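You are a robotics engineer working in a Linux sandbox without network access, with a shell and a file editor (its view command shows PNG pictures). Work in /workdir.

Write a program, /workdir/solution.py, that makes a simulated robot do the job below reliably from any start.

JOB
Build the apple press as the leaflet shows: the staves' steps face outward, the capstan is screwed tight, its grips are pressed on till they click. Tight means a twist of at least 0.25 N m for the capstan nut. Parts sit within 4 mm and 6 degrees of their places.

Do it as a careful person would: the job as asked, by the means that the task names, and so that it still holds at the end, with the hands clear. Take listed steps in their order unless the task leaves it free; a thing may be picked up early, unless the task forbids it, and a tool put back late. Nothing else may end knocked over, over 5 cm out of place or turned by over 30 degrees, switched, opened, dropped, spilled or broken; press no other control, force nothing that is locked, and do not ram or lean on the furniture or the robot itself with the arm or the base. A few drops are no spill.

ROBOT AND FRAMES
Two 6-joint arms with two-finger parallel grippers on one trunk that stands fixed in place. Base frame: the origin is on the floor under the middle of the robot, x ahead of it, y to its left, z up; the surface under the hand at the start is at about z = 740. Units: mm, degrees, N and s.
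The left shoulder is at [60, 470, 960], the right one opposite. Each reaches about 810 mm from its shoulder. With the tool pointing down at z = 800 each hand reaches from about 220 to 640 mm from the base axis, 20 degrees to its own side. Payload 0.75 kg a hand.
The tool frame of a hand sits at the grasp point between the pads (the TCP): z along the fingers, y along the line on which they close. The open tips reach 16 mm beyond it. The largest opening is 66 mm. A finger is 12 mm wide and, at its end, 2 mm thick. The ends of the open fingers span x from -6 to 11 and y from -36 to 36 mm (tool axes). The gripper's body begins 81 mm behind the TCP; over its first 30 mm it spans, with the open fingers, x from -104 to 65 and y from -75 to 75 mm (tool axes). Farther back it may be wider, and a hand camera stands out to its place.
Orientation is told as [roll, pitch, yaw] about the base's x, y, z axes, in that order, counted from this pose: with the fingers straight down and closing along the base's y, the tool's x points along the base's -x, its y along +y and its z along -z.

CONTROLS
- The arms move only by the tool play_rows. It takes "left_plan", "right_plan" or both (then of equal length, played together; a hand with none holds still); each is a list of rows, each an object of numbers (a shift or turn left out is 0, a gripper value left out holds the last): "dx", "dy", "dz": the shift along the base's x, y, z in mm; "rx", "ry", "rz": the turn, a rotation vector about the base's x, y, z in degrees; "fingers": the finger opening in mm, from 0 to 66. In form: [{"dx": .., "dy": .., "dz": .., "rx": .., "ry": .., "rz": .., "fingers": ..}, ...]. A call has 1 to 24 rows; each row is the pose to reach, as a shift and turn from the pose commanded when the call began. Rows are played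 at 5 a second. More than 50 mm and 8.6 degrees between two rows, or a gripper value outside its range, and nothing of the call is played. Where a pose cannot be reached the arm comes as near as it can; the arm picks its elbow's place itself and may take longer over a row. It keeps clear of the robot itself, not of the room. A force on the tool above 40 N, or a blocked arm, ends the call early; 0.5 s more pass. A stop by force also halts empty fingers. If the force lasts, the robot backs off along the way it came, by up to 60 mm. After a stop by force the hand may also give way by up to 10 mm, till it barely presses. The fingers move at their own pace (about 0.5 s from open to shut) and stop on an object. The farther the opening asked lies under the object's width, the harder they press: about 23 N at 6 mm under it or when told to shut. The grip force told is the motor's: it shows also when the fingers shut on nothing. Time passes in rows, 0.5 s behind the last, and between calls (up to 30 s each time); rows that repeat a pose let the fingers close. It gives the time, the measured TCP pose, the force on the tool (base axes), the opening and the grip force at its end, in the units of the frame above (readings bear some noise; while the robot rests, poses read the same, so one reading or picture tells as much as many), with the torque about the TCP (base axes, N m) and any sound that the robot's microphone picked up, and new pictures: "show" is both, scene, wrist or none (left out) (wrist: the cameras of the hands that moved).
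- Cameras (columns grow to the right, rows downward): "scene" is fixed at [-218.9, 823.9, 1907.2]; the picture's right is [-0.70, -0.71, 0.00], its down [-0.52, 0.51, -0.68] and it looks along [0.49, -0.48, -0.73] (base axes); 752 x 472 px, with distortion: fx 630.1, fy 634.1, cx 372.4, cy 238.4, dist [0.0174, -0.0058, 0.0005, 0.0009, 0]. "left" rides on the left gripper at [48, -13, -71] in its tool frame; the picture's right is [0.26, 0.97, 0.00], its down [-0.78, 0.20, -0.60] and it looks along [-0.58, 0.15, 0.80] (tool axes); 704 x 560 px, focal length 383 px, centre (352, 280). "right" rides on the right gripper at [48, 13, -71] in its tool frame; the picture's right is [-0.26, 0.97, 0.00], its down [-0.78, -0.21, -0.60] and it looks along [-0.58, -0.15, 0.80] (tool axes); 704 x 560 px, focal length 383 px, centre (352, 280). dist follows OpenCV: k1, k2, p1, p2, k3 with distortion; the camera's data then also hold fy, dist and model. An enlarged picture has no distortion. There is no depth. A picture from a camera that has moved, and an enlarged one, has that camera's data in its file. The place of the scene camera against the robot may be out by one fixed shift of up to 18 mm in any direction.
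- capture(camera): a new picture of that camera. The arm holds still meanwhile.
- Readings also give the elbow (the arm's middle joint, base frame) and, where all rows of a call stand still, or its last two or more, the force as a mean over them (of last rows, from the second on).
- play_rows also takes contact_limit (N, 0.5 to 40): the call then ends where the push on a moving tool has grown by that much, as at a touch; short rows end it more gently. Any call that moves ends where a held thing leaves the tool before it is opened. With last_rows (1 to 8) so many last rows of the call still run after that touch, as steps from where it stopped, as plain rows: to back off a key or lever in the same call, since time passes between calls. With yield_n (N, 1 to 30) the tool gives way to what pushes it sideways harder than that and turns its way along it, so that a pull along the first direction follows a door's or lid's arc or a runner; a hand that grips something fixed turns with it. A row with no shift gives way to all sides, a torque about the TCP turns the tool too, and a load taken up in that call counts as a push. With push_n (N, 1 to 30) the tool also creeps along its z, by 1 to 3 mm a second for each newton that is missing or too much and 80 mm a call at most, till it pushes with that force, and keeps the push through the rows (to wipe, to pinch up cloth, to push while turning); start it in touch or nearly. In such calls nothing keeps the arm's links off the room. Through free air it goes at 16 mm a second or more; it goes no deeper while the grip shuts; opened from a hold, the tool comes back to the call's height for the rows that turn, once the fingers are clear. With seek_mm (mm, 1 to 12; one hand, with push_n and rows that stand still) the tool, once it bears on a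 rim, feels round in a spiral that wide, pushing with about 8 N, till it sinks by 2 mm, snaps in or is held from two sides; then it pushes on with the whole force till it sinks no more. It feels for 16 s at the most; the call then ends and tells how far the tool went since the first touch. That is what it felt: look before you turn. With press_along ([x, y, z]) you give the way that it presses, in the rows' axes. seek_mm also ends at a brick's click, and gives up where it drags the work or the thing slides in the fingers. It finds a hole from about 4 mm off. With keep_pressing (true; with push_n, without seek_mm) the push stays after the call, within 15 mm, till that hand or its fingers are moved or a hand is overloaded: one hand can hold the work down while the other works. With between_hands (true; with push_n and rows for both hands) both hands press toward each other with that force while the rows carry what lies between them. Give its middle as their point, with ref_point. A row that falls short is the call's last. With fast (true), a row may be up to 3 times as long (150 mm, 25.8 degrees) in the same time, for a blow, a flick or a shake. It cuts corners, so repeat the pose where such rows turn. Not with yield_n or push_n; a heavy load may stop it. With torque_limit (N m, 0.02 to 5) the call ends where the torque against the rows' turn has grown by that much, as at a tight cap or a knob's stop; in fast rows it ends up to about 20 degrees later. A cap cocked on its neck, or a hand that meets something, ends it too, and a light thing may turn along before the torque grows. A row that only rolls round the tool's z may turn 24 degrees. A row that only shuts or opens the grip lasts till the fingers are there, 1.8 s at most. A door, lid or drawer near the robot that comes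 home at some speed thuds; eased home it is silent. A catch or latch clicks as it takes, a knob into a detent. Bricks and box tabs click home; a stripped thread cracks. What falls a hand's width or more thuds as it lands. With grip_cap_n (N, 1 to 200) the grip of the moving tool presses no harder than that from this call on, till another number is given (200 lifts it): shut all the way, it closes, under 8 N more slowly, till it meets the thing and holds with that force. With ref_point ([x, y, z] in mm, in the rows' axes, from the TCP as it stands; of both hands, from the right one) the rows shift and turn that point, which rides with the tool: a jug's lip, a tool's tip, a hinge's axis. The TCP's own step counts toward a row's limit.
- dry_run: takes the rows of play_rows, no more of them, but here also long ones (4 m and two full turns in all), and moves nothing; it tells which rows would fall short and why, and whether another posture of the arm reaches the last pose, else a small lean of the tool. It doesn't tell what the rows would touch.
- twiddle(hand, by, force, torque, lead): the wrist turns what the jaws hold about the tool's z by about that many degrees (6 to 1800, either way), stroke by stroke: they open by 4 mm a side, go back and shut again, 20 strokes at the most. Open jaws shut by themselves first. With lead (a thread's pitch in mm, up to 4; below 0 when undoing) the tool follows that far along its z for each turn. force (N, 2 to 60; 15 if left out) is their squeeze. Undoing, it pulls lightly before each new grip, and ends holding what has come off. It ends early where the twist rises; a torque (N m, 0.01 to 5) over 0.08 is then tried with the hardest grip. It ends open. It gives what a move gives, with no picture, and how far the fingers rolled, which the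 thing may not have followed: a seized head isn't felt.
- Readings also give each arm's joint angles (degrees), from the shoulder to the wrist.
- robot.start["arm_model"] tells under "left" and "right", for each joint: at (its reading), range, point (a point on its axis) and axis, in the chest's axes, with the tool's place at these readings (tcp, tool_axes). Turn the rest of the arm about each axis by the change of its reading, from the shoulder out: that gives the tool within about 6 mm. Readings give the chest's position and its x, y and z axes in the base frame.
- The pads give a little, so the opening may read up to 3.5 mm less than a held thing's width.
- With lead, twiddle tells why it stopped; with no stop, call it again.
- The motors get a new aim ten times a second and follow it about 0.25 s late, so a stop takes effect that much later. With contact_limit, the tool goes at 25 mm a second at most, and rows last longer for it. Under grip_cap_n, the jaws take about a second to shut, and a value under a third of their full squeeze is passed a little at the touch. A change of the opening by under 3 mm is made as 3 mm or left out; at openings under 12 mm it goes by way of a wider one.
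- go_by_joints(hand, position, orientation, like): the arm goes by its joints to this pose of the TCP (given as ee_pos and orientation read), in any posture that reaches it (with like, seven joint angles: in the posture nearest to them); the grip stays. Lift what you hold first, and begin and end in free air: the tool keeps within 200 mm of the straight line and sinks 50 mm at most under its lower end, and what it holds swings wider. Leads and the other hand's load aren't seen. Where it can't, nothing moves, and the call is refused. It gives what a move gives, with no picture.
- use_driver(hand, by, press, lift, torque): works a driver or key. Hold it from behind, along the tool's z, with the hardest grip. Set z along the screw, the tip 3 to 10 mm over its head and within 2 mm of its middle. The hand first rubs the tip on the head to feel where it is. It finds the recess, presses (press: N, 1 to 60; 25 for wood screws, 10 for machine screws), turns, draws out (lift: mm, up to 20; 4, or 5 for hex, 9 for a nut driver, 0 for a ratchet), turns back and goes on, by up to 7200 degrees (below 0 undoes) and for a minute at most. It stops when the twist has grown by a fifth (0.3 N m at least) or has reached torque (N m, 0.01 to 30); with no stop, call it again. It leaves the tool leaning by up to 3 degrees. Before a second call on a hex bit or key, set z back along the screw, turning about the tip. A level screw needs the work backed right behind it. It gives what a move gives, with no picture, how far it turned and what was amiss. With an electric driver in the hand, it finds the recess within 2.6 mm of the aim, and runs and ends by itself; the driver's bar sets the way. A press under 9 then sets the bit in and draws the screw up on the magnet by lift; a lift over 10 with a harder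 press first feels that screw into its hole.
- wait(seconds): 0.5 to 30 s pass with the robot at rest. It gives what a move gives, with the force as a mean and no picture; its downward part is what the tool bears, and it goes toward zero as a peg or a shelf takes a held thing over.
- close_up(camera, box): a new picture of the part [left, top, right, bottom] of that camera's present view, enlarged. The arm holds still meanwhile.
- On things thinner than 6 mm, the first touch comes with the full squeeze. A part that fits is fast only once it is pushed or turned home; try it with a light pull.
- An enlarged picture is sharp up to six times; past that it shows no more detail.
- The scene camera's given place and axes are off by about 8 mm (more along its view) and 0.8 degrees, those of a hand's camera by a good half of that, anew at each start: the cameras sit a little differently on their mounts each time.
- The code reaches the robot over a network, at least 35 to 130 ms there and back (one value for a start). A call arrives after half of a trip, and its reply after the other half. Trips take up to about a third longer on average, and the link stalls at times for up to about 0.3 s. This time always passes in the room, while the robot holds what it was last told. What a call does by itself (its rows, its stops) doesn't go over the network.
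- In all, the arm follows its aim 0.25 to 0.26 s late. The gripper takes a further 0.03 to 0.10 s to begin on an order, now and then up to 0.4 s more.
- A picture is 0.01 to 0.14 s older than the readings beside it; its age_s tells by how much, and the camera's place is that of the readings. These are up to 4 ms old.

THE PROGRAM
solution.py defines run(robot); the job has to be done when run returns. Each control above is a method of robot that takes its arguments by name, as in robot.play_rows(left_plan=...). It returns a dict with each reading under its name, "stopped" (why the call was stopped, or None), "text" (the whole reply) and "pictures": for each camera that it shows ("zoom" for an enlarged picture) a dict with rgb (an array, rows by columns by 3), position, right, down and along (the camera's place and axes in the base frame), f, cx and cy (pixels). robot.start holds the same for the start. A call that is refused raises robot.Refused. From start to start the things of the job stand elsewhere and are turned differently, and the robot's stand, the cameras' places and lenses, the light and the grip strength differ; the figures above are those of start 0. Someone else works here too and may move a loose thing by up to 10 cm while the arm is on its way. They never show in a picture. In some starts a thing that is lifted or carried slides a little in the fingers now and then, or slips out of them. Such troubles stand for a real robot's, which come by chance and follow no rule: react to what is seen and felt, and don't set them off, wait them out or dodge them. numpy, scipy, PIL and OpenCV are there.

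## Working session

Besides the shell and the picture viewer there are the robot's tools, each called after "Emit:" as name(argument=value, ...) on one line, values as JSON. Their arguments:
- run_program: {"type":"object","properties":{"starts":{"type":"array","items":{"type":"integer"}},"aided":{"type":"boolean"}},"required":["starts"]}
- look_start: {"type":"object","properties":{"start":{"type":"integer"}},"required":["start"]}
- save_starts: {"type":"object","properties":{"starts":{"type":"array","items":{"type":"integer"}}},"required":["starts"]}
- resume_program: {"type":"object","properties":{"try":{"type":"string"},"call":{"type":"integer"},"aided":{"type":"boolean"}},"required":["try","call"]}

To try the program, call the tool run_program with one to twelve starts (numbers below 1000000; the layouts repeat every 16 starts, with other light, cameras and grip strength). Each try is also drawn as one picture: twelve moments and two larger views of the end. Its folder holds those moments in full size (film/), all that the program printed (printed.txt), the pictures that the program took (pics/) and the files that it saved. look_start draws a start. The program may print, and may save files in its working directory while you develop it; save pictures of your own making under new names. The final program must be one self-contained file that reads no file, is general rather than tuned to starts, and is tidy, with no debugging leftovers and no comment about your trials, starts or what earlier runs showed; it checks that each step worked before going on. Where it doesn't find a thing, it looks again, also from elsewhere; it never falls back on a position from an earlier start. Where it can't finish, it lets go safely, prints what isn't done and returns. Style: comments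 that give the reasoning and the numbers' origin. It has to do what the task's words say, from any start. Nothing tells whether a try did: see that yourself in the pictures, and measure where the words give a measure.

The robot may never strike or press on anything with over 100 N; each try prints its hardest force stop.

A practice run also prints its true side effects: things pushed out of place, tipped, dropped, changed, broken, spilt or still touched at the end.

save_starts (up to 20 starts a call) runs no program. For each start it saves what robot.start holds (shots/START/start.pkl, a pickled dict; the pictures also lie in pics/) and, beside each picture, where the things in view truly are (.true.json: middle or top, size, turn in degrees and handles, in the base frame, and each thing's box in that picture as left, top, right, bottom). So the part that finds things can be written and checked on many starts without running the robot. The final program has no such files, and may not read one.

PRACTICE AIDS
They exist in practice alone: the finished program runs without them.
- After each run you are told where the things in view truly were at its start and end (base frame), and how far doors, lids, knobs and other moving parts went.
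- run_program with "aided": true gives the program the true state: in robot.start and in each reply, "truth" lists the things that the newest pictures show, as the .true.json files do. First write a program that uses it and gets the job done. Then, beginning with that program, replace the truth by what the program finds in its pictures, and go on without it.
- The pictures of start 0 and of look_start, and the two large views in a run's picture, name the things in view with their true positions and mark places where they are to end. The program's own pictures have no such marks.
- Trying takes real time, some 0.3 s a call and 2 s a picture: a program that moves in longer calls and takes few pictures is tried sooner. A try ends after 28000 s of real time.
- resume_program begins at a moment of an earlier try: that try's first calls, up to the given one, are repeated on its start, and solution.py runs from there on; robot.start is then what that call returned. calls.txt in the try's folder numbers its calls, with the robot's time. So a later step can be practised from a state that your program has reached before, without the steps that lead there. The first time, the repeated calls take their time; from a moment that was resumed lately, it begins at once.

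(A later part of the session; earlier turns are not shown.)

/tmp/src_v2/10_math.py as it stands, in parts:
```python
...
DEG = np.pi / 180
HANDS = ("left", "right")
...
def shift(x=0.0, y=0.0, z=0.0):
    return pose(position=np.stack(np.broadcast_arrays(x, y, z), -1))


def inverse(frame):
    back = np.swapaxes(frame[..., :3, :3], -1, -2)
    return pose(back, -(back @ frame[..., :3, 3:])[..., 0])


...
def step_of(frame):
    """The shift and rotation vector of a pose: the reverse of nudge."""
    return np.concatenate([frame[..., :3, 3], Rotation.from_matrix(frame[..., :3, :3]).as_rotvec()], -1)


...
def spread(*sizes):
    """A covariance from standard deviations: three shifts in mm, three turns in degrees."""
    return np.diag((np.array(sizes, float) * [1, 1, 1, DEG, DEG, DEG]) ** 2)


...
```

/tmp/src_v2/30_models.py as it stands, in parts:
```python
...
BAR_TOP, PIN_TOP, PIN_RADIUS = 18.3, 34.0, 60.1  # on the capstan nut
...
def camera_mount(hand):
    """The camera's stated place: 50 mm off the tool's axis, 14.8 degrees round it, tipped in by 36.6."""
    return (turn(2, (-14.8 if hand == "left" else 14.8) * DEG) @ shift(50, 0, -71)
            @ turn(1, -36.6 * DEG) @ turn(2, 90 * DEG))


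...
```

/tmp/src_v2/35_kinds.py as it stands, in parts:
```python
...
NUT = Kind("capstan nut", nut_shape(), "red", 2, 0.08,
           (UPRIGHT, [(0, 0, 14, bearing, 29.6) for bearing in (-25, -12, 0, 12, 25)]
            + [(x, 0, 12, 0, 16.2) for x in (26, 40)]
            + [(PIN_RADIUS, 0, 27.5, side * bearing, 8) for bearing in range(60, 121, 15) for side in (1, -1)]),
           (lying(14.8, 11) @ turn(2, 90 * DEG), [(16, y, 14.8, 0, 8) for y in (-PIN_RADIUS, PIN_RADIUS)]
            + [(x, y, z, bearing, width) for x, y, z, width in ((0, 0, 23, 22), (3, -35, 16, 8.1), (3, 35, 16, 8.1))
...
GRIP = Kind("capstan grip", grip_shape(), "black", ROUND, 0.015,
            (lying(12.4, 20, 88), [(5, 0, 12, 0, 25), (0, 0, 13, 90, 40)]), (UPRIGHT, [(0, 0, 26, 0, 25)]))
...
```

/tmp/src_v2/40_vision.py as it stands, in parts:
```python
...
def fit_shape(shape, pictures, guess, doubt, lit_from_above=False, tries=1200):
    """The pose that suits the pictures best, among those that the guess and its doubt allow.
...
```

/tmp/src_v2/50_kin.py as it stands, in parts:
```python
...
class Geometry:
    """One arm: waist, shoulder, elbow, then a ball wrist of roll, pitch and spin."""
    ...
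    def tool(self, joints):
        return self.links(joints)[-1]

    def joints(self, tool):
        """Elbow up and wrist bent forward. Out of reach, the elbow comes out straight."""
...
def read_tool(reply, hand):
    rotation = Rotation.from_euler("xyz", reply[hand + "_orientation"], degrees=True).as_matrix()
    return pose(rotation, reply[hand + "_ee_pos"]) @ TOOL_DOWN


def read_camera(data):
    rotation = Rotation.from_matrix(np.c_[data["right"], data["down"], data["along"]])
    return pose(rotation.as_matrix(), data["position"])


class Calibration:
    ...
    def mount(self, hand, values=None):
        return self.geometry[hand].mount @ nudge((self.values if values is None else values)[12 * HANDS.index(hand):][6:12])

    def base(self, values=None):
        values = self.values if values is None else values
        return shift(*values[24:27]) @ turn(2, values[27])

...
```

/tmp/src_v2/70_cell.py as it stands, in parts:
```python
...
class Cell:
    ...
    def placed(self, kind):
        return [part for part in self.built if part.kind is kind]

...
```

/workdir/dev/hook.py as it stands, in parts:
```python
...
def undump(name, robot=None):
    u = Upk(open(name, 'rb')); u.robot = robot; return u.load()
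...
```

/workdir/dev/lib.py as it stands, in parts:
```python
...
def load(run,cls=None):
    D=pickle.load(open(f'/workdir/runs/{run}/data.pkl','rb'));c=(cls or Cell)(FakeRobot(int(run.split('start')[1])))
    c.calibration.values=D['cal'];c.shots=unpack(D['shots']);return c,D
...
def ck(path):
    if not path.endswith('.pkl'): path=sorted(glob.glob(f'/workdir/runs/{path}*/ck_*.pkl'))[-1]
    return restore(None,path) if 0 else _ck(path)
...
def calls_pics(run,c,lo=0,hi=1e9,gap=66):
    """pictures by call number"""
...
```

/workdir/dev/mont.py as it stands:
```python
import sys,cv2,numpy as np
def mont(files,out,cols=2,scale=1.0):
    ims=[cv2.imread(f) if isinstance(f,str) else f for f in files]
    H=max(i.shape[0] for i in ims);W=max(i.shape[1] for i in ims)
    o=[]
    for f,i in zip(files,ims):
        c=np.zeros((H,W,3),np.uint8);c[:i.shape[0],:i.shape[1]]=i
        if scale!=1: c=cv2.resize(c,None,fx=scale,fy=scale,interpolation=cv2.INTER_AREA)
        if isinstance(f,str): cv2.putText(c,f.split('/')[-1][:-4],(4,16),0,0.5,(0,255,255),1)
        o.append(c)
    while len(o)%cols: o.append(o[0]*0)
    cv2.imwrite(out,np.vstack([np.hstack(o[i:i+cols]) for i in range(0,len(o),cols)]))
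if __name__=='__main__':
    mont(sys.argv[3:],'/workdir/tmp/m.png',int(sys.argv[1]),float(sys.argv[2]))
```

```bash
cd /workdir; ls runs/055_start112/ck*|tail -12; sed -n 1,58p src/50_kin.py; cat > /tmp/e.py <<'E'
from lib import *
L=undump('/workdir/runs/055_start112/log.pkl'); c=ck('/workdir/runs/055_start112/ck_0767.pkl'); arm=c.arms['right']
P=dict(calls_pics('055_start112',c,700,766,23))
nut=c.placed(NUT)[0]; print(c.base, (c.base@nut.frame@shift(-PIN_RADIUS,0,BAR_TOP))[:3,3])
p=P[720]; tool=p.frame@inverse(c.calibration.mount('right'))
g=fit_shape(GRIP.shape,[p],shift(485.5,90,961.5)@shift(*-GRIP.shape.middle),spread(1,1,1,2,2,.1)); H=inverse(tool)@g.frame; print(H[:3,3])
for e in L:
    if 702<=e['n']<=766:
        r=e['r']; s=''
        if 'right_ee_pos' in r:
            q=arm.geometry.joints(read_tool(r,'right'))+arm.offsets; T=arm.geometry.tool(q)@H; s='%s %s q %s F %s'%(T[:3,3],(T[:2,2]/DEG).round(1),(q/DEG).round(1),r['right_contact_force'])
        if e['n'] in P: s+=' PIC %s'%(P[e['n']].frame@inverse(c.calibration.mount('right'))@H)[:3,3]
        print(e['n'],e['name'][:7],len(e['kw'].get('right_plan',[])),s)
E
dev/x /tmp/e.py
```

```text
runs/055_start112/ck_0454.pkl
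runs/055_start112/ck_0507.pkl
runs/055_start112/ck_0533.pkl
runs/055_start112/ck_0667.pkl
runs/055_start112/ck_0678.pkl
runs/055_start112/ck_0767.pkl
runs/055_start112/ck_0780.pkl
runs/055_start112/ck_0829.pkl
runs/055_start112/ck_0840.pkl
runs/055_start112/ck_0852.pkl
runs/055_start112/ck_0854.pkl
runs/055_start112/ck_0856.pkl


# ---------------------------------------------------------------- arm geometry

class Geometry:
    """One arm: waist, shoulder, elbow, then a ball wrist of roll, pitch and spin."""

    ELBOW_SET = np.arctan2(60, 300)  # the upper arm runs 300 mm up and 60 mm forward

    def __init__(self, start, hand):
        model = start["arm_model"][hand]
        points = np.array(model["point"])
        self.shoulder = np.round(start["chest position"]) + points[1]
        self.upper, self.fore = np.hypot(300, 60), round(norm(points[5] - points[3]))
        self.hand = norm(points[5] - model["tcp"])
        self.mount = camera_mount(hand)

    def links(self, joints):
        """Frames at the shoulder, elbow and wrist (before and after its pitch), and the tool's."""
        waist, lift, bend, roll, pitch, spin = np.moveaxis(np.asarray(joints), -1, 0)
        shoulder = shift(*self.shoulder) @ turn(2, waist) @ turn(1, lift + self.ELBOW_SET)
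        elbow = shoulder @ shift(z=self.upper) @ turn(1, bend - self.ELBOW_SET)
        wrist = elbow @ shift(z=self.fore) @ turn(2, roll)
        palm = wrist @ turn(1, pitch)
        return shoulder, elbow, wrist, palm, palm @ turn(2, spin) @ shift(z=self.hand)

    def tool(self, joints):
        return self.links(joints)[-1]

    def joints(self, tool):
        """Elbow up and wrist bent forward. Out of reach, the elbow comes out straight."""
        x, y, z = np.moveaxis(tool[..., :3, 3] - tool[..., :3, 2] * self.hand - self.shoulder, -1, 0)
        cosine = (x * x + y * y + z * z - self.upper ** 2 - self.fore ** 2) / (2 * self.upper * self.fore)
        bend, waist = np.arccos(np.clip(cosine, -1, 1)), np.arctan2(y, x)
        lift = np.arctan2(np.hypot(x, y), z) - np.arctan2(self.fore * np.sin(bend), self.upper + self.fore * np.cos(bend))
        rest = inverse(turn(2, waist) @ turn(1, lift + bend)) @ tool
        return np.stack([waist, lift - self.ELBOW_SET, bend + self.ELBOW_SET, np.arctan2(rest[..., 1, 2], rest[..., 0, 2]),
                         np.arccos(np.clip(rest[..., 2, 2], -1, 1)), np.arctan2(rest[..., 2, 1], -rest[..., 2, 0])], -1)

    def jacobian(self, joints):
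        shoulder, elbow, wrist, palm, tool = self.links(joints)
        axes = np.array([UP, shoulder[:3, 1], elbow[:3, 1], wrist[:3, 2], palm[:3, 1], tool[:3, 2]])
        points = np.array([link[:3, 3] for link in (shoulder, shoulder, elbow, wrist, wrist, wrist)])
        return np.r_[np.cross(axes, tool[:3, 3] - points).T, axes.T]


def read_tool(reply, hand):
    rotation = Rotation.from_euler("xyz", reply[hand + "_orientation"], degrees=True).as_matrix()
    return pose(rotation, reply[hand + "_ee_pos"]) @ TOOL_DOWN


def read_camera(data):
    rotation = Rotation.from_matrix(np.c_[data["right"], data["down"], data["along"]])
    return pose(rotation.as_matrix(), data["position"])


class Calibration:
    """Where the arms, their cameras and the press base truly are.
[[  1.     0.01   0.   480.81]
 [ -0.01   1.     0.   147.39]
 [  0.     0.     1.   790.83]
 [  0.     0.     0.     1.  ]] [480.4   87.81 911.72]
[26.76  0.54 10.45]
702 play_ro 24 [ 498.38 -199.41  903.03] [40.4 -6.5] q [ 37.   20.7  94.  -28.   40.9  61.5] F [-9.0, -7.8, -0.8]
703 play_ro 24 [492.15  54.18 940.88] [3.8 2.3] q [ 60.5  40.7  73.2 -94.7  36.2 108.5] F [-7.4, -11.1, 3.2]
704 play_ro 10 [472.35  86.69 945.52] [0.5 1. ] q [  63.1   42.6   71.3 -101.2   35.7  113.4] F [0.5, 2.6, -2.9]
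705 capture 0  PIC [477.1   88.68 946.47]
706 play_ro 7 [478.95  86.8  941.65] [0.9 0.7] q [  62.1   43.1   70.9 -102.5   33.8  114.6] F [0.1, 1.7, -1.5]
707 capture 0  PIC [483.69  88.78 942.82]
708 play_ro 7 [479.72  86.98 932.65] [1.1 0.2] q [  61.8   43.8   71.6 -105.2   33.4  117.8] F [-1.7, -5.2, -1.1]
709 play_ro 5 [478.4   88.78 930.69] [1.4 0.2] q [  62.    44.1   71.2 -104.6   33.3  117.4] F [1.7, 5.4, -1.8]
710 play_ro 5 [479.77  87.12 931.06] [1.2 0.5] q [  62.    44.1   71.2 -104.3   33.6  116.8] F [-4.2, -7.2, -0.9]
711 play_ro 5 [480.13  88.09 932.21] [1.1 0.3] q [  61.8   44.    71.2 -105.    33.2  117.4] F [-0.8, -1.5, -0.2]
712 play_ro 12 [480.73  88.08 926.04] [ 0.7 -0.3] q [  61.8   44.7   71.6 -107.6   33.8  120.6] F [-1.0, 0.8, 0.6]
713 play_ro 9 [480.84  88.17 940.21] [1.2 0.2] q [  61.8   43.4   70.6 -103.    33.   115.3] F [3.9, 6.5, -3.2]
714 capture 0  PIC [485.55  90.21 941.26]
715 play_ro 7 [481.35  87.66 931.24] [ 0.4 -0.1] q [  61.8   44.3   71.4 -106.8   33.9  119.3] F [0.9, 2.3, -1.8]
716 play_ro 5 [480.65  87.44 930.35] [0.7 0.1] q [  61.8   44.2   71.6 -106.5   33.6  119.1] F [-2.3, -2.8, -1.3]
717 play_ro 5 [480.95  87.92 932.32] [ 0.4 -0.1] q [  61.8   44.2   71.4 -106.7   33.8  119.1] F [1.3, 2.6, -2.8]
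718 play_ro 12 [480.87  88.03 926.17] [ 0.2 -0.4] q [  61.9   44.8   71.7 -108.6   34.3  121.3] F [-4.6, -9.5, 1.7]
719 play_ro 9 [480.67  87.7  939.82] [ 0.4 -0. ] q [  61.8   43.4   71.3 -105.5   33.4  117.6] F [0.4, 1.6, -1.8]
720 capture 0  PIC [485.37  89.97 941.41]
721 play_ro 7 [482.37  89.9  935.54] [ 0.1 -0.3] q [  61.8   44.4   70.6 -106.6   33.7  118.7] F [2.8, 4.2, -1.1]
722 play_ro 5 [483.04  87.98 934.88] [ 0.1 -0.1] q [  61.8   44.3   70.8 -106.2   34.   118.4] F [-0.8, -2.2, -1.1]
723 play_ro 5 [481.91  88.82 930.9 ] [0.2 0.2] q [  61.8   44.6   71.  -106.8   33.7  118.8] F [0.3, 3.7, -1.9]
724 play_ro 5 [482.89  88.65 932.25] [-0.  0.] q [  61.7   44.5   71.  -107.3   33.8  119.2] F [0.1, 1.5, -2.0]
725 play_ro 5 [483.16  87.97 932.44] [ 0.1 -0.1] q [  61.7   44.4   71.1 -107.1   33.8  119.2] F [1.7, 1.5, -1.5]
726 play_ro 12 [482.59  88.45 926.3 ] [-0.3 -0.6] q [  61.8   45.2   71.4 -109.3   34.7  121.9] F [1.1, 3.1, 0.1]
727 play_ro 9 [479.56  87.9  941.1 ] [ 0.2 -0. ] q [  62.    43.3   71.4 -105.5   33.7  117.6] F [2.2, 4.8, -1.0]
728 capture 0  PIC [484.25  90.15 942.5 ]
729 play_ro 7 [478.62  86.23 933.13] [ 0.3 -0. ] q [  62.1   43.7   72.2 -107.    34.3  119.5] F [-0.7, -1.7, -1.4]
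730 play_ro 5 [477.8   87.24 932.95] [ 0.3 -0.1] q [  62.2   43.8   72.1 -106.8   34.4  119.4] F [1.2, 1.1, -1.4]
731 play_ro 12 [477.36  86.37 924.53] [ 0.  -0.4] q [  62.2   44.5   72.9 -109.4   35.   122.5] F [-1.2, -4.1, 0.4]
732 play_ro 9 [480.78  86.39 938.71] [0.4 0.3] q [  62.    43.5   71.2 -104.7   34.1  116.8] F [0.5, 0.4, -2.6]
733 capture 0  PIC [485.4   88.31 940.37]
734 play_ro 7 [482.1   85.11 932.22] [-0.8 -0.3] q [  61.7   44.    72.6 -110.1   34.6  122.1] F [0.5, 0.6, -0.3]
735 play_ro 5 [481.73  85.53 932.65] [-0.9 -0.4] q [  61.8   44.    72.6 -110.2   34.7  122.1] F [1.5, 2.2, -1.9]
736 play_ro 5 [480.85  86.55 931.98] [-0.7 -0.3] q [  61.8   44.1   72.5 -109.9   34.4  121.9] F [0.7, 3.6, -2.0]
737 play_ro 5 [482.38  85.44 932.79] [-0.8 -0.4] q [  61.6   44.    72.6 -110.1   34.4  122.1] F [0.4, -0.7, -0.9]
738 play_ro 5 [481.41  85.16 931.62] [-0.8 -0.2] q [  61.7   44.    72.8 -110.3   34.6  122.1] F [-0.7, -0.9, -0.6]
739 play_ro 11 [481.15  85.57 925.93] [-1.3 -0.6] q [  61.8   44.7   73.1 -112.3   35.4  124.5] F [-4.1, -8.4, 0.7]
740 play_ro 9 [480.52  87.43 940.5 ] [-0.7 -0.2] q [  61.9   43.4   72.  -108.1   34.1  119.7] F [0.6, 2.6, -2.0]
741 capture 0  PIC [485.07  89.43 942.  ]
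742 play_ro 7 [481.07  88.13 933.12] [-0.8 -0.2] q [  62.    44.4   71.6 -108.7   34.7  120.5] F [-1.9, -2.1, -0.1]
743 play_ro 5 [480.68  89.26 933.65] [-0.8 -0.3] q [  62.1   44.5   71.4 -108.6   34.8  120.5] F [-4.1, -7.2, -1.1]
744 play_ro 5 [480.43  89.55 930.02] [-0.7 -0. ] q [  62.1   44.9   71.3 -108.5   34.8  120.4] F [0.9, 1.8, -2.2]
745 play_ro 5 [480.24  90.62 931.63] [-0.9 -0.2] q [  62.1   44.8   71.3 -109.2   34.7  121. ] F [3.1, 6.3, -1.6]
746 play_ro 5 [479.71  89.51 932.77] [-1.  -0.5] q [  62.1   44.5   71.9 -109.8   34.8  121.7] F [-0.4, -3.5, -2.4]
747 play_ro 12 [480.39  90.04 926.04] [-1.4 -0.6] q [  62.1   45.4   71.8 -111.4   35.4  123.5] F [-3.4, -3.8, 0.6]
748 play_ro 9 [480.88  87.16 940.58] [-0.8 -0.3] q [  62.    43.5   71.8 -108.    34.5  119.7] F [-0.3, 0.5, -1.9]
749 capture 0  PIC [485.29  89.27 941.88]
750 play_ro 7 [485.06  88.74 933.6 ] [-1.5 -0.3] q [  61.7   44.9   71.  -109.8   34.8  121.1] F [-0.9, -2.2, -1.3]
751 play_ro 5 [484.56  88.77 929.78] [-1.2 -0.2] q [  61.8   45.2   71.  -109.6   34.9  121.2] F [0.6, 3.5, -3.0]
752 play_ro 5 [484.95  88.68 932.09] [-1.3 -0.5] q [  61.7   45.    71.1 -110.    34.8  121.7] F [-1.1, -1.1, -0.8]
753 play_ro 5 [484.32  89.17 931.  ] [-1.2 -0.1] q [  61.7   45.    71.1 -109.9   34.4  121.3] F [-0.4, 0.7, -2.8]
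754 play_ro 5 [484.56  89.55 931.74] [-1.4 -0.2] q [  61.7   45.1   71.  -110.2   34.5  121.4] F [2.1, 3.7, -1.6]
755 play_ro 11 [484.68  89.33 925.77] [-1.8 -0.9] q [  61.7   45.7   71.5 -112.7   35.3  124.5] F [-3.1, -4.6, 1.7]
756 play_ro 9 [480.76  88.05 940.71] [-1.4 -0.5] q [  62.    43.7   72.  -109.4   34.8  120.9] F [1.0, 2.5, -2.0]
757 capture 0  PIC [485.49  89.97 942.31]
758 play_ro 7 [477.49  85.68 932.26] [-1.9 -0.5] q [  62.2   43.8   73.7 -112.4   35.8  124.1] F [-3.3, -6.0, -1.6]
759 play_ro 5 [477.99  87.13 932.07] [-1.9 -0.6] q [  62.3   44.2   73.2 -112.3   35.9  124. ] F [5.6, 8.4, -2.5]
760 play_ro 5 [476.69  86.09 931.27] [-1.8 -0.3] q [  62.4   44.    73.6 -112.    36.   123.8] F [1.4, 0.7, -1.9]
761 play_ro 5 [477.61  85.91 932.18] [-2.  -0.5] q [  62.2   43.9   73.7 -112.5   35.9  124.2] F [0.6, -0.2, -1.0]
762 play_ro 5 [477.76  85.63 931.85] [-1.6 -0.5] q [  62.3   43.9   73.5 -111.7   35.9  123.7] F [0.1, -0.7, -1.9]
763 play_ro 12 [477.09  87.   917.9 ] [-1.8 -0.4] q [  62.3   45.4   73.8 -114.4   36.2  126.5] F [-1.0, -2.1, -1.3]
764 play_ro 6 [480.56  88.8  915.57] [-2.1 -0.7] q [  62.1   46.4   72.7 -114.8   36.5  126.9] F [-2.0, -2.2, 0.2]
765 play_ro 4 [480.59  88.74 915.67] [-2.2 -0.6] q [  62.1   46.3   72.7 -114.7   36.5  126.7] F [0.7, 2.1, -2.4]
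766 play_ro 9 [480.41  87.21 949.57] [-2.  -0.3] q [  62.1   42.8   72.1 -108.9   34.9  119.5] F [-3.0, -5.7, -1.0]
```

```bash
cd /workdir; grep -n -A12 "def camera_mount" src/*.py; grep -n "camera_mount\|geometry.mount\|\].mount\|read_joints\|383\|FOCAL" src/*.py; ls shots | tr '\n' ' '; cat > /tmp/e.py <<'E'
from lib import *
for n in sorted(map(int,os.listdir('/workdir/shots'))):
    s=pickle.load(open(f'/workdir/shots/{n}/start.pkl','rb'))
    print(n,*[(step_of(inverse(camera_mount(h))@inverse(read_tool(s,h))@read_camera(s['pictures'][h]))/U,round(s['pictures'][h]['f'],1)) for h in HANDS])
E
dev/x /tmp/e.py
```

```text
src/30_models.py:80:def camera_mount(hand):
src/30_models.py-81-    """The camera's stated place: 50 mm off the tool's axis, 14.8 degrees round it, tipped in by 36.6."""
src/30_models.py-82-    return (turn(2, (-14.8 if hand == "left" else 14.8) * DEG) @ shift(50, 0, -71)
src/30_models.py-83-            @ turn(1, -36.6 * DEG) @ turn(2, 90 * DEG))
src/30_models.py-84-
src/30_models.py-85-
src/30_models.py-86-BASE, RACK = base_shape(), rack_shape()
src/30_models.py-87-RACK_PLACES = np.array([shift(x, y, 6) for x in (-69, -23, 23, 69) for y in (-40, 40)])
src/30_models.py-88-FINGERS = (finger_shape(), finger_shape().mirrored())
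src/30_models.py:74:    lens = box(-9, 9, -9, 9, -19, -1).moved(camera_mount(hand))
src/30_models.py:80:def camera_mount(hand):
src/50_kin.py:16:        self.mount = camera_mount(hand)
src/50_kin.py:85:        return self.geometry[hand].mount @ nudge((self.values if values is None else values)[12 * HANDS.index(hand):][6:12])
src/50_kin.py:91:    def read_joints(self, hand, data):
src/50_kin.py:93:        return self.geometry[hand].joints(read_camera(data) @ inverse(self.geometry[hand].mount))
src/70_cell.py:128:        camera = self.calibration.camera(hand, self.calibration.read_joints(hand, data))
src/70_cell.py:202:        return self.calibration.add(hand, self.calibration.read_joints(hand, data), inverse(picture.frame) @ fit.frame, fit.covariance)
src/80_handling.py:172:        sight = unit((arm.tool @ held.frame - arm.tool @ arm.geometry.mount)[:2, 3])
0 1 10 11 12 13 14 15 2 3 4 5 6 7 8 9 0 (array([ 0.32,  0.18, -0.55, -0.04,  0.03,  0.03]), 383.2) (array([ 0.01, -0.78,  0.14, -0.06, -0.04,  0.09]), 383.2)
1 (array([ 0.5 ,  0.27, -0.29, -0.04, -0.06, -0.1 ]), 383.2) (array([ 0.18, -0.48,  0.47,  0.  , -0.07, -0.01]), 383.2)
2 (array([ 0.14,  0.21, -0.42,  0.01,  0.02, -0.15]), 383.2) (array([-0.14, -0.56,  0.07, -0.02, -0.02, -0.02]), 383.2)
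3 (array([-0.41,  0.2 , -0.52, -0.09,  0.02, -0.06]), 383.2) (array([-0.75, -0.29,  0.29, -0.09, -0.03, -0.04]), 383.2)
4 (array([ 0.04,  0.1 , -0.18, -0.07, -0.05, -0.  ]), 383.2) (array([ 0.45, -0.47,  0.38, -0.05, -0.06,  0.01]), 383.2)
5 (array([ 0.07,  0.08, -0.31,  0.01,  0.  , -0.06]), 383.2) (array([-0.43, -0.1 ,  0.58, -0.02, -0.04, -0.01]), 383.2)
6 (array([-0.37,  0.61, -0.18, -0.04,  0.05, -0.03]), 383.2) (array([-0.5 ,  0.03,  0.48, -0.13,  0.03, -0.01]), 383.2)
7 (array([-0.41, -0.06, -0.47,  0.07,  0.1 , -0.03]), 383.2) (array([-0.86, -0.16,  0.36,  0.02, -0.06,  0.01]), 383.2)
8 (array([ 0.39, -0.72, -0.43,  0.01, -0.02, -0.02]), 383.2) (array([ 0.15, -0.84,  0.15,  0.01, -0.1 ,  0.07]), 383.2)
9 (array([ 0.22,  0.17, -0.29, -0.05,  0.13,  0.02]), 383.2) (array([ 0.41, -0.88,  0.27,  0.02, -0.  ,  0.11]), 383.2)
10 (array([-0.31,  0.75,  0.09, -0.01,  0.15, -0.14]), 383.2) (array([ 0.15,  0.41,  1.12,  0.  ,  0.14, -0.04]), 383.2)
11 (array([-0.24,  0.02, -0.58, -0.01, -0.03,  0.02]), 383.2) (array([-0.37, -0.53,  0.48, -0.03, -0.12,  0.01]), 383.2)
12 (array([-0.06,  0.07, -0.44,  0.02,  0.02, -0.08]), 383.2) (array([-0.52, -0.31,  0.43, -0.04, -0.04, -0.06]), 383.2)
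13 (array([ 0.53,  0.15, -0.02, -0.07, -0.01, -0.08]), 383.2) (array([ 0.38, -0.71,  0.22, -0.07,  0.04,  0.05]), 383.2)
14 (array([-0.34,  0.64,  0.09,  0.01,  0.07, -0.05]), 383.2) (array([ 0.15,  0.46,  0.7 ,  0.02, -0.01, -0.02]), 383.2)
15 (array([ 0.29,  0.17, -0.21, -0.11, -0.05, -0.02]), 383.2) (array([-0.23, -0.45,  0.14, -0.07, -0.08,  0.07]), 383.2)
```

Emit:
save_starts(starts=[112,111,118,79,99,117])

```text
shots/112: start.pkl, pics/000_scene.true.json, pics/000_right.true.json, pics/000_left.true.json
shots/111: start.pkl, pics/000_scene.true.json, pics/000_right.true.json, pics/000_left.true.json
shots/118: start.pkl, pics/000_scene.true.json, pics/000_right.true.json, pics/000_left.true.json
shots/79: start.pkl, pics/000_scene.true.json, pics/000_right.true.json, pics/000_left.true.json
shots/99: start.pkl, pics/000_scene.true.json, pics/000_right.true.json, pics/000_left.true.json
shots/117: start.pkl, pics/000_scene.true.json, pics/000_right.true.json, pics/000_left.true.json
```

```bash
cd /workdir; cat > /tmp/e.py <<'E'
from lib import *
for n in (79,99,111,112,117,118):
    s=pickle.load(open(f'/workdir/shots/{n}/start.pkl','rb'))
    print(n,*[(step_of(inverse(camera_mount(h))@inverse(read_tool(s,h))@read_camera(s['pictures'][h]))/U,round(s['pictures'][h]['f'],1)) for h in HANDS])
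# along runs: given mount from logs
for d in sorted(glob.glob('/workdir/runs/055_*')+glob.glob('/workdir/runs/045_*')+glob.glob('/workdir/runs/044_*')):
    if not os.path.exists(d+'/log.pkl'): continue
    L=undump(d+'/log.pkl'); caps=[e for e in L if e['name']=='capture']
    fs=[f for f in sorted(glob.glob(d+'/pics/*.json'),key=lambda f:int(f.split('/')[-1].split('_')[0])) if not f.endswith('true.json') and not f.split('/')[-1].startswith('000')]
    last={}; D={'left':[],'right':[]}; i=0
    for e in L:
        if e['name']=='capture':
            h=e['kw']['camera']; data=json.load(open(fs[i])); i+=1
            if h+'_ee_pos' in last: D[h].append(step_of(inverse(camera_mount(h))@inverse(read_tool(last,h))@read_camera(data))/U)
        else: last.update(e['r'])
    print(d[-12:],*[(np.median(D[h],0),np.std(D[h],0)[:3]) for h in HANDS])
print(caps[3]['r'].keys())
E
dev/x /tmp/e.py
```

```text
79 (array([-0.39,  0.2 , -0.33, -0.06,  0.17,  0.  ]), 383.2) (array([-0.65, -0.1 ,  0.16, -0.07,  0.05,  0.09]), 383.2)
99 (array([-0.13,  0.02, -0.44, -0.06,  0.  , -0.03]), 383.2) (array([-0.2 , -0.62,  0.49, -0.05, -0.05,  0.13]), 383.2)
111 (array([-0.17,  0.75,  3.96,  0.04,  0.11, -0.12]), 383.2) (array([ 0.54,  0.79,  0.59,  0.01, -0.01, -0.11]), 383.2)
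112 (array([ 0.65,  0.36, -0.26,  0.07, -0.03, -0.05]), 383.2) (array([ 0.76, -0.5 ,  5.52,  0.  , -0.01,  0.03]), 383.2)
117 (array([ 0.53,  0.38, -0.34, -0.03,  0.03, -0.08]), 383.2) (array([ 0.47, -0.78,  0.28, -0.03, -0.01, -0.05]), 383.2)
118 (array([ 0.33,  0.36,  2.75,  0.01, -0.01,  0.03]), 383.2) (array([ 0.48, -0.81,  0.19, -0.04, -0.13,  0.09]), 383.2)
/044_start64 (array([ 0.04,  0.63, -0.23, -0.06, -0.06,  0.03]), array([0.33, 0.3 , 0.29])) (array([ 0.32, -0.33,  0.6 , -0.1 , -0.05, -0.01]), array([0.5 , 0.5 , 0.48]))
/044_start67 (array([ 0.03,  0.53,  0.07, -0.03,  0.14, -0.11]), array([0.29, 0.36, 0.23])) (array([ 0.12,  0.23,  0.58, -0.07,  0.09, -0.09]), array([0.45, 0.34, 0.23]))
/044_start70 (array([-0.02,  0.31, -0.1 , -0.04,  0.03, -0.04]), array([0.35, 0.32, 0.23])) (array([-0.11, -0.01,  0.28, -0.02, -0.02,  0.05]), array([0.47, 0.47, 0.33]))
/044_start72 (array([-0.4 ,  0.63,  0.05, -0.04,  0.04, -0.05]), array([0.45, 0.35, 0.28])) (array([-0.04, -0.3 ,  0.25, -0.02, -0.02,  0.01]), array([0.5 , 0.56, 0.41]))
/044_start73 (array([ 0.12,  0.53,  0.02, -0.08, -0.02,  0.02]), array([0.38, 0.36, 0.29])) (array([ 0.12, -0.24,  0.7 , -0.01,  0.06,  0.04]), array([0.32, 0.16, 0.17]))
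/044_start75 (array([ 0.1 ,  0.42,  0.  , -0.03, -0.05, -0.  ]), array([0.35, 0.31, 0.29])) (array([ 0.25, -0.  ,  0.68, -0.08, -0.1 ,  0.12]), array([0.51, 0.36, 0.26]))
/044_start77 (array([-0.11,  0.48, -0.26, -0.03, -0.  , -0.01]), array([0.39, 0.3 , 0.25])) (array([ 0.28, -0.28,  0.26, -0.03, -0.04,  0.05]), array([0.53, 0.52, 0.38]))
/044_start79 (array([-0.05,  0.4 , -0.09, -0.03,  0.02, -0.01]), array([0.4 , 0.34, 0.25])) (array([-0.05,  0.32,  0.36,  0.01, -0.02,  0.02]), array([0.46, 0.51, 0.37]))
/045_start85 (array([ 0.04,  0.52,  0.1 , -0.03, -0.02, -0.02]), array([0.3 , 0.31, 0.28])) (array([ 0.16, -0.03,  0.67, -0.02, -0.05,  0.04]), array([0.36, 0.29, 0.22]))
/045_start86 (array([-0.1 ,  0.41,  0.02, -0.04, -0.02, -0.  ]), array([0.28, 0.4 , 0.33])) (array([-0.37,  0.02,  0.43, -0.04, -0.06,  0.  ]), array([0.39, 0.25, 0.38]))
/045_start88 (array([-0.08,  0.49,  0.14, -0.08,  0.02, -0.06]), array([0.35, 0.32, 0.38])) (array([-0.01, -0.98,  0.71, -0.09,  0.  , -0.02]), array([0.51, 0.36, 0.31]))
/045_start89 (array([ 0.16,  0.56, -0.09, -0.04,  0.  , -0.02]), array([0.33, 0.31, 0.34])) (array([ 0.1 , -0.29,  0.8 , -0.03, -0.03,  0.05]), array([0.37, 0.27, 0.18]))
/045_start90 (array([ 0.02,  0.73,  0.04, -0.01,  0.04, -0.  ]), array([0.35, 0.37, 0.32])) (array([-0.16, -0.01,  0.85, -0.04, -0.02,  0.07]), array([0.51, 0.44, 0.34]))
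/045_start91 (array([-0.22,  0.51, -0.06, -0.03,  0.01,  0.01]), array([0.32, 0.3 , 0.22])) (array([-0.07,  0.06,  0.22, -0.05, -0.06,  0.06]), array([0.39, 0.5 , 0.38]))
/045_start93 (array([-0.06,  0.39, -0.19, -0.04,  0.01,  0.  ]), array([0.34, 0.31, 0.27])) (array([ 0.21, -0.23,  0.11, -0.07, -0.05,  0.03]), array([0.46, 0.41, 0.36]))
/045_start95 (array([-0.01,  0.18, -0.07, -0.02, -0.01, -0.  ]), array([0.37, 0.38, 0.29])) (array([ 0.25,  0.29,  0.39, -0.02,  0.03, -0.  ]), array([0.49, 0.46, 0.32]))
055_start111 (array([ 0.04,  0.6 ,  3.8 , -0.04,  0.07, -0.09]), array([0.34, 0.45, 0.36])) (array([-0.14, -0.23,  0.75, -0.  ,  0.02, -0.01]), array([0.48, 0.3 , 0.28]))
055_start112 (array([ 0.05,  0.53, -0.31, -0.02, -0.01, -0.04]), array([0.37, 0.35, 0.28])) (array([ 0.56, -0.55,  5.71, -0.  , -0.07,  0.02]), array([0.49, 0.44, 0.44]))
055_start118 (array([-0.04,  0.41,  2.71, -0.04, -0.01,  0.02]), array([0.34, 0.39, 0.35])) (array([ 0.53, -0.39,  0.49, -0.04, -0.06,  0.06]), array([0.53, 0.49, 0.43]))
dict_keys(['stopped', 'text', 'taken', 'truth'])
```

Emit:
save_starts(starts=[1000,1001,1002,1003,1004,1005,1006,1007,1008,1009,1010,1011,1012,1013,1014,1015,1016,1017,1018,1019])

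```text
shots/1000: start.pkl, pics/000_scene.true.json, pics/000_right.true.json, pics/000_left.true.json
shots/1001: start.pkl, pics/000_scene.true.json, pics/000_right.true.json, pics/000_left.true.json
shots/1002: start.pkl, pics/000_scene.true.json, pics/000_right.true.json, pics/000_left.true.json
shots/1003: start.pkl, pics/000_scene.true.json, pics/000_right.true.json, pics/000_left.true.json
shots/1004: start.pkl, pics/000_scene.true.json, pics/000_right.true.json, pics/000_left.true.json
shots/1005: start.pkl, pics/000_scene.true.json, pics/000_right.true.json, pics/000_left.true.json
shots/1006: start.pkl, pics/000_scene.true.json, pics/000_right.true.json, pics/000_left.true.json
shots/1007: start.pkl, pics/000_scene.true.json, pics/000_right.true.json, pics/000_left.true.json
shots/1008: start.pkl, pics/000_scene.true.json, pics/000_right.true.json, pics/000_left.true.json
shots/1009: start.pkl, pics/000_scene.true.json, pics/000_right.true.json, pics/000_left.true.json
shots/1010: start.pkl, pics/000_scene.true.json, pics/000_right.true.json, pics/000_left.true.json
shots/1011: start.pkl, pics/000_scene.true.json, pics/000_right.true.json, pics/000_left.true.json
shots/1012: start.pkl, pics/000_scene.true.json, pics/000_right.true.json, pics/000_left.true.json
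shots/1013: start.pkl, pics/000_scene.true.json, pics/000_right.true.json, pics/000_left.true.json
shots/1014: start.pkl, pics/000_scene.true.json, pics/000_right.true.json, pics/000_left.true.json
shots/1015: start.pkl, pics/000_scene.true.json, pics/000_right.true.json, pics/000_left.true.json
shots/1016: start.pkl, pics/000_scene.true.json, pics/000_right.true.json, pics/000_left.true.json
shots/1017: start.pkl, pics/000_scene.true.json, pics/000_right.true.json, pics/000_left.true.json
shots/1018: start.pkl, pics/000_scene.true.json, pics/000_right.true.json, pics/000_left.true.json
shots/1019: start.pkl, pics/000_scene.true.json, pics/000_right.true.json, pics/000_left.true.json
```

Emit:
save_starts(starts=[500020,500021,500022,500023,500024,500025,500026,500027,500028,500029,500030,500031,500032,500033,500034,500035,500036,500037,500038,500039])

```text
shots/500020: start.pkl, pics/000_scene.true.json, pics/000_right.true.json, pics/000_left.true.json
shots/500021: start.pkl, pics/000_scene.true.json, pics/000_right.true.json, pics/000_left.true.json
shots/500022: start.pkl, pics/000_scene.true.json, pics/000_right.true.json, pics/000_left.true.json
shots/500023: start.pkl, pics/000_scene.true.json, pics/000_right.true.json, pics/000_left.true.json
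shots/500024: start.pkl, pics/000_scene.true.json, pics/000_right.true.json, pics/000_left.true.json
shots/500025: start.pkl, pics/000_scene.true.json, pics/000_right.true.json, pics/000_left.true.json
shots/500026: start.pkl, pics/000_scene.true.json, pics/000_right.true.json, pics/000_left.true.json
shots/500027: start.pkl, pics/000_scene.true.json, pics/000_right.true.json, pics/000_left.true.json
shots/500028: start.pkl, pics/000_scene.true.json, pics/000_right.true.json, pics/000_left.true.json
shots/500029: start.pkl, pics/000_scene.true.json, pics/000_right.true.json, pics/000_left.true.json
shots/500030: start.pkl, pics/000_scene.true.json, pics/000_right.true.json, pics/000_left.true.json
shots/500031: start.pkl, pics/000_scene.true.json, pics/000_right.true.json, pics/000_left.true.json
shots/500032: start.pkl, pics/000_scene.true.json, pics/000_right.true.json, pics/000_left.true.json
shots/500033: start.pkl, pics/000_scene.true.json, pics/000_right.true.json, pics/000_left.true.json
shots/500034: start.pkl, pics/000_scene.true.json, pics/000_right.true.json, pics/000_left.true.json
shots/500035: start.pkl, pics/000_scene.true.json, pics/000_right.true.json, pics/000_left.true.json
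shots/500036: start.pkl, pics/000_scene.true.json, pics/000_right.true.json, pics/000_left.true.json
shots/500037: start.pkl, pics/000_scene.true.json, pics/000_right.true.json, pics/000_left.true.json
shots/500038: start.pkl, pics/000_scene.true.json, pics/000_right.true.json, pics/000_left.true.json
shots/500039: start.pkl, pics/000_scene.true.json, pics/000_right.true.json, pics/000_left.true.json
```

```bash
cd /workdir; cat > /tmp/e.py <<'E'
from lib import *
R=[];S=[]
for n in sorted(map(int,os.listdir('/workdir/shots'))):
    s=pickle.load(open(f'/workdir/shots/{n}/start.pkl','rb'))
    d=[step_of(inverse(camera_mount(h))@inverse(read_tool(s,h))@read_camera(s['pictures'][h]))/U for h in HANDS]; R.append(d)
    if abs(np.array(d)[:,:3]).max()>1.3: print(n,d)
    g=[Geometry(s,h) for h in HANDS]
    S.append(np.r_[s['chest position'],np.ravel(s['chest axes'])[[1,2,5]]*1000,g[0].shoulder,g[1].shoulder,g[0].fore,g[1].fore,g[0].hand,g[1].hand,[s['pictures'][h][k] for h in HANDS for k in ('f','cx','cy')]])
R=np.array(R);S=np.array(S); print(len(R)); print(np.median(R,0)); print(R.std(0)); print(abs(R).max(0)); print(S.min(0)); print(S.max(0))
print({tuple(sorted(pickle.load(open(f'/workdir/shots/{n}/start.pkl','rb'))['pictures']['left'].keys())) for n in os.listdir('/workdir/shots')})
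E
dev/x /tmp/e.py; sed -n 66,88p src/30_models.py; grep -n "finger_occluders\|hand_points\|hand_shape" src/*.py
```

```text
111 [array([-0.17,  0.75,  3.96,  0.04,  0.11, -0.12]), array([ 0.54,  0.79,  0.59,  0.01, -0.01, -0.11])]
112 [array([ 0.65,  0.36, -0.26,  0.07, -0.03, -0.05]), array([ 0.76, -0.5 ,  5.52,  0.  , -0.01,  0.03])]
118 [array([ 0.33,  0.36,  2.75,  0.01, -0.01,  0.03]), array([ 0.48, -0.81,  0.19, -0.04, -0.13,  0.09])]
1000 [array([ 0.34, -3.06,  0.11, -0.15,  0.04, -0.02]), array([ 0.79, -0.14,  0.66, -0.05, -0.04,  0.08])]
1019 [array([ 0.58,  0.35, -0.32, -0.12,  0.  , -0.01]), array([ 0.54, -0.67,  1.33, -0.02,  0.01,  0.11])]
500024 [array([-0.41,  0.44,  0.13, -0.01,  0.02, -0.09]), array([-0.12,  0.3 ,  3.48, -0.08, -0.03, -0.02])]
62
[[-0.03  0.31 -0.18 -0.03  0.02 -0.03]
 [ 0.15 -0.31  0.48 -0.04 -0.02  0.03]]
[[0.34 0.54 0.67 0.06 0.05 0.07]
 [0.48 0.49 0.8  0.06 0.05 0.07]]
[[0.71 3.06 3.96 0.17 0.17 0.22]
 [0.92 0.89 5.52 0.14 0.14 0.16]]
[  -0.2    -0.2   959.8    -0.4     0.      0.     60.    470.    960.     60.   -470.    960.    300.    300.    199.71  199.71  383.2   352.    280.    383.2   352.    280.  ]
[   0.2     0.2   960.2     0.      0.      0.     60.    470.    960.     60.   -470.    960.    300.    300.    199.82  199.82  383.2   352.    280.    383.2   352.    280.  ]
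{('age_s', 'along', 'cx', 'cy', 'down', 'f', 'position', 'rgb', 'right')}
def finger_shape():
    """The finger on the tool's +y side with the jaws shut, in tool axes."""
    return stack([(-19, 19, 8, 24, -81), (-20, 20, 7, 24, -66), (-25, 27, 5.5, 25, -59), (-24.5, 29.5, 4.5, 25, -50),
                  (-20, 19.5, 4, 21.5, -36), (-5, 7.5, 0, 2.3, 16)])


def palm_shape(hand):
    """The rest of a hand: the jaws' rail, the motor and wrist, the camera, and the box on its back."""
    lens = box(-9, 9, -9, 9, -19, -1).moved(camera_mount(hand))
    back = box(-23, 23, -22, 22, -13, 13).moved(shift(-81, 0, -118) @ turn(1, 25 * DEG))
    return (box(-20, 20, -75, 75, -102, -79) + box(-28, 28, -28, 28, -215, -102) + lens + back
            + box(-60, -28, -20, 20, -140, -118) + box(20, 52, -18, 18, -100, -84))


def camera_mount(hand):
    """The camera's stated place: 50 mm off the tool's axis, 14.8 degrees round it, tipped in by 36.6."""
    return (turn(2, (-14.8 if hand == "left" else 14.8) * DEG) @ shift(50, 0, -71)
            @ turn(1, -36.6 * DEG) @ turn(2, 90 * DEG))


BASE, RACK = base_shape(), rack_shape()
RACK_PLACES = np.array([shift(x, y, 6) for x in (-69, -23, 23, 69) for y in (-40, 40)])
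FINGERS = (finger_shape(), finger_shape().mirrored())
src/60_space.py:149:def finger_occluders(tool, gap):
src/60_space.py:174:    for finger, frame in finger_occluders(np.eye(4), OPEN - 6)[:2]:
src/70_cell.py:129:        return Picture(data, camera, finger_occluders(camera @ inverse(self.calibration.mount(hand)), gap))
```

```bash
cd /workdir; grep -n "Trying\|stopped" runs/055_start111/printed.txt runs/055_start118/printed.txt | cut -c1-260; n=$(grep -n "force on the tool" runs/055_start111/printed.txt | head -1 | cut -d: -f1); sed -n "$((n-26)),$((n+22))p" runs/055_start111/printed.txt | cut -c1-230
```

```text
runs/055_start111/printed.txt:47:  #112 play_rows stopped in row 13 (left hand): the force on the tool passed its limit at 40 N (the readings are from after the stop); the commanded pose is now the measured one []
runs/055_start111/printed.txt:48:Trying to put the strainer plate on the spindle: the left arm was stopped: stopped in row 13 (left hand): the force on the tool passed its limit at 40 N (the readings are from after the stop); the commanded pose is now the meas
runs/055_start111/printed.txt:52:Trying to put the strainer plate on the spindle: the left hand stays 7 mm off its aim.
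runs/055_start111/printed.txt:148:Trying to put the thrust collar on the spindle: the thrust collar isn't seen in its place.
runs/055_start111/printed.txt:330:Trying to put the capstan nut on the spindle: the capstan nut can't be made out in the fingers.
runs/055_start111/printed.txt:349:Trying to put the capstan nut on the spindle: things round the capstan nut aren't where they were.
runs/055_start111/printed.txt:360:Trying to put the capstan nut on the spindle: the capstan nut can't be made out in the fingers.
runs/055_start111/printed.txt:370:Trying to put the capstan nut on the spindle: things round the capstan nut aren't where they were.
runs/055_start118/printed.txt:96:Trying to stand a stave in a slot: the left arm finds no free way.
runs/055_start118/printed.txt:194:Trying to stand a stave in a slot: things round the stave aren't where they were.
runs/055_start118/printed.txt:206:Trying to stand a stave in a slot: things round the stave aren't where they were.
== #70 t=207 cpu=25 bring the parts within reach (22)
checkpoint 70 
== #70 t=207 cpu=27 put the strainer plate on the spindle (21)
  #70 plan strainer plate left final 1.5 w 28 at [381. 149. 735.] lean 40/40
     fit measure strainer plate 0.81/217 [0.5 1.8 3.5] [-0.1 -0.1 -0. ]
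     fit approach strainer plate 0.79/166 [-0.4 -0.   0.5] [-0.  -0.1  0. ]
     fit check_hold strainer plate 0.76/200 [-4.3 -0.7  1.2] [-0.2  0.1 -0.4]
    #83 taken gap 29.2
     fit check_hold strainer plate 0.69/199 [-0.  -0.   0.1] [ 0.  -0.1 -0.6]
     fit sight_base base 0.57/46 [0.4 0.7 0.6] [ 0. -0. -0.]
   #86 left mount [  3.14   0.41 -12.84] base [529.35 105.53 791.1 ] held [14.02  0.45 15.74] middle [532.05 106.37 932.56] [('plate', [536.0, 98.0, 934.0], -93.0, 0)]
     fit check_hold strainer plate 0.71/192 [-1.   0.1 -0.1] [0.4 5.4 0.4]
     fit sight_base base 0.69/68 [0.3 1.3 0.7] [ 0. -0. -0.]
   #94 left mount [  3.14   0.41 -12.84] base [529.35 105.53 791.1 ] held [14.84  0.55 15.2 ] middle [532.48 106.44 927.1 ] [('plate', [536.0, 98.0, 928.0], -93.0, 6)]
     fit check_hold strainer plate 0.70/192 [ 0.  0. -0.] [0.1 0.  0.3]
     fit sight_base base 0.57/68 [0.3 1.  0.6] [ 0.1 -0.  -0. ]
   #96 left mount [  3.14   0.41 -12.84] base [529.35 105.53 791.1 ] held [14.87  0.57 15.23] middle [534.32 105.51 927.59] [('plate', [538.0, 97.0, 928.0], -94.0, 0)]
     fit check_hold strainer plate 0.69/184 [-1.2 -0.   0.1] [0.3 6.3 0.7]
     fit sight_base base 0.62/86 [0.3 1.  0.5] [ 0.1  0.  -0. ]
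   #102 left mount [  3.14   0.41 -12.84] base [529.35 105.53 791.1 ] held [15.58  0.55 14.32] middle [532.49 107.13 927.05] [('plate', [536.0, 99.0, 928.0], -96.0, 6)]
     fit check_hold strainer plate 0.70/185 [ 0. -0. -0.] [-0.1  0.   0.5]
     fit sight_base base 0.22/36 [0.1 0.1 0.2] [ 0. -0. -0.]
   #104 left mount [  3.14   0.41 -12.84] base [529.35 105.53 791.1 ] held [15.58  0.51 14.34] middle [534.65 105.58 931.09] [('plate', [538.0, 97.0, 932.0], -96.0, 0)]
     fit check_hold strainer plate 0.66/185 [-0.1 -0.1  0. ] [0.1 0.1 0.3]
     fit sight_base base 0.48/38 [0.2 0.5 0.6] [ 0. -0. -0.]
   #106 left mount [  3.14   0.41 -12.84] base [529.35 105.53 791.1 ] held [15.68  0.46 14.21] middle [533.3  107.58 930.42] [('plate', [538.0, 99.0, 931.0], -82.0, 0)]
  #112 play_rows stopped in row 13 (left hand): the force on the tool passed its limit at 40 N (the readings are from after the stop); the commanded pose is now the measured one []
Trying to put the strainer plate on the spindle: the left arm was stopped: stopped in row 13 (left hand): the force on the tool passed its limit at 40 N (the readings are from after the stop); the commanded pose is now the measure
checkpoint 112 trouble
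     fit check_hold strainer plate 0.10/125 [-0.2 -1.4  3.8] [-9.2  0.9 -0.1]
     fit check_hold strainer plate 0.54/141 [ -1.6 -11.9  19.7] [ 4.2  1.5 -0.2]
Trying to put the strainer plate on the spindle: the left hand stays 7 mm off its aim.
checkpoint 123 trouble
     fit check_hold strainer plate 0.14/167 [ 2.8 -4.2 -2.3] [ 5.2  4.4 -0.8]
     fit check_hold strainer plate 0.66/185 [  4.3  -6.9 -19.8] [-1.5 -0.7  0.5]
== #133 t=359 cpu=32 put the strainer plate on the spindle (21)
  #133 SEARCH strainer plate (110, 220) [522. 547. 772.]
     plaus 0.70  0.64/725 3 [523. 544. 737.] [-0. -0.  1.]
  #143 SEARCHED True [523.3 543.9 736.7] [-0. -0.  1.] cpu 36
  #143 plan strainer plate left final 1.4 w 28 at [523. 544. 737.] lean 40/40
     fit measure strainer plate 0.77/208 [ 2.8 -1.1 -0.1] [-0.5 -0.2  0. ]
     fit approach strainer plate 0.80/167 [-0.2 -0.  -0.5] [-0.3 -0.1 -0. ]
     fit check_hold strainer plate 0.65/198 [-0.7  3.3  0.1] [-0.3 -0.6 -0.1]
    #154 taken gap 28.9
     fit check_hold strainer plate 0.67/197 [-0.5 -0.1  0.4] [-0.3  0.2  0.4]
     fit sight_base base 0.73/55 [0.3 1.2 0.6] [ 0. -0. -0.]
   #159 left mount [  3.14   0.41 -12.84] base [529.35 105.53 791.1 ] held [12.56  0.47 17.18] middle [532.35 107.16 933.3 ] [('plate', [536.0, 99.0, 934.0], 82.0, 1)]
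    #167 down [-0.9  0.6  3.1] gap 28.1
     fit refit strainer plate 0.99/1 [0.2 0.1 0.8] [ 0.1 -0.2  0. ]
```

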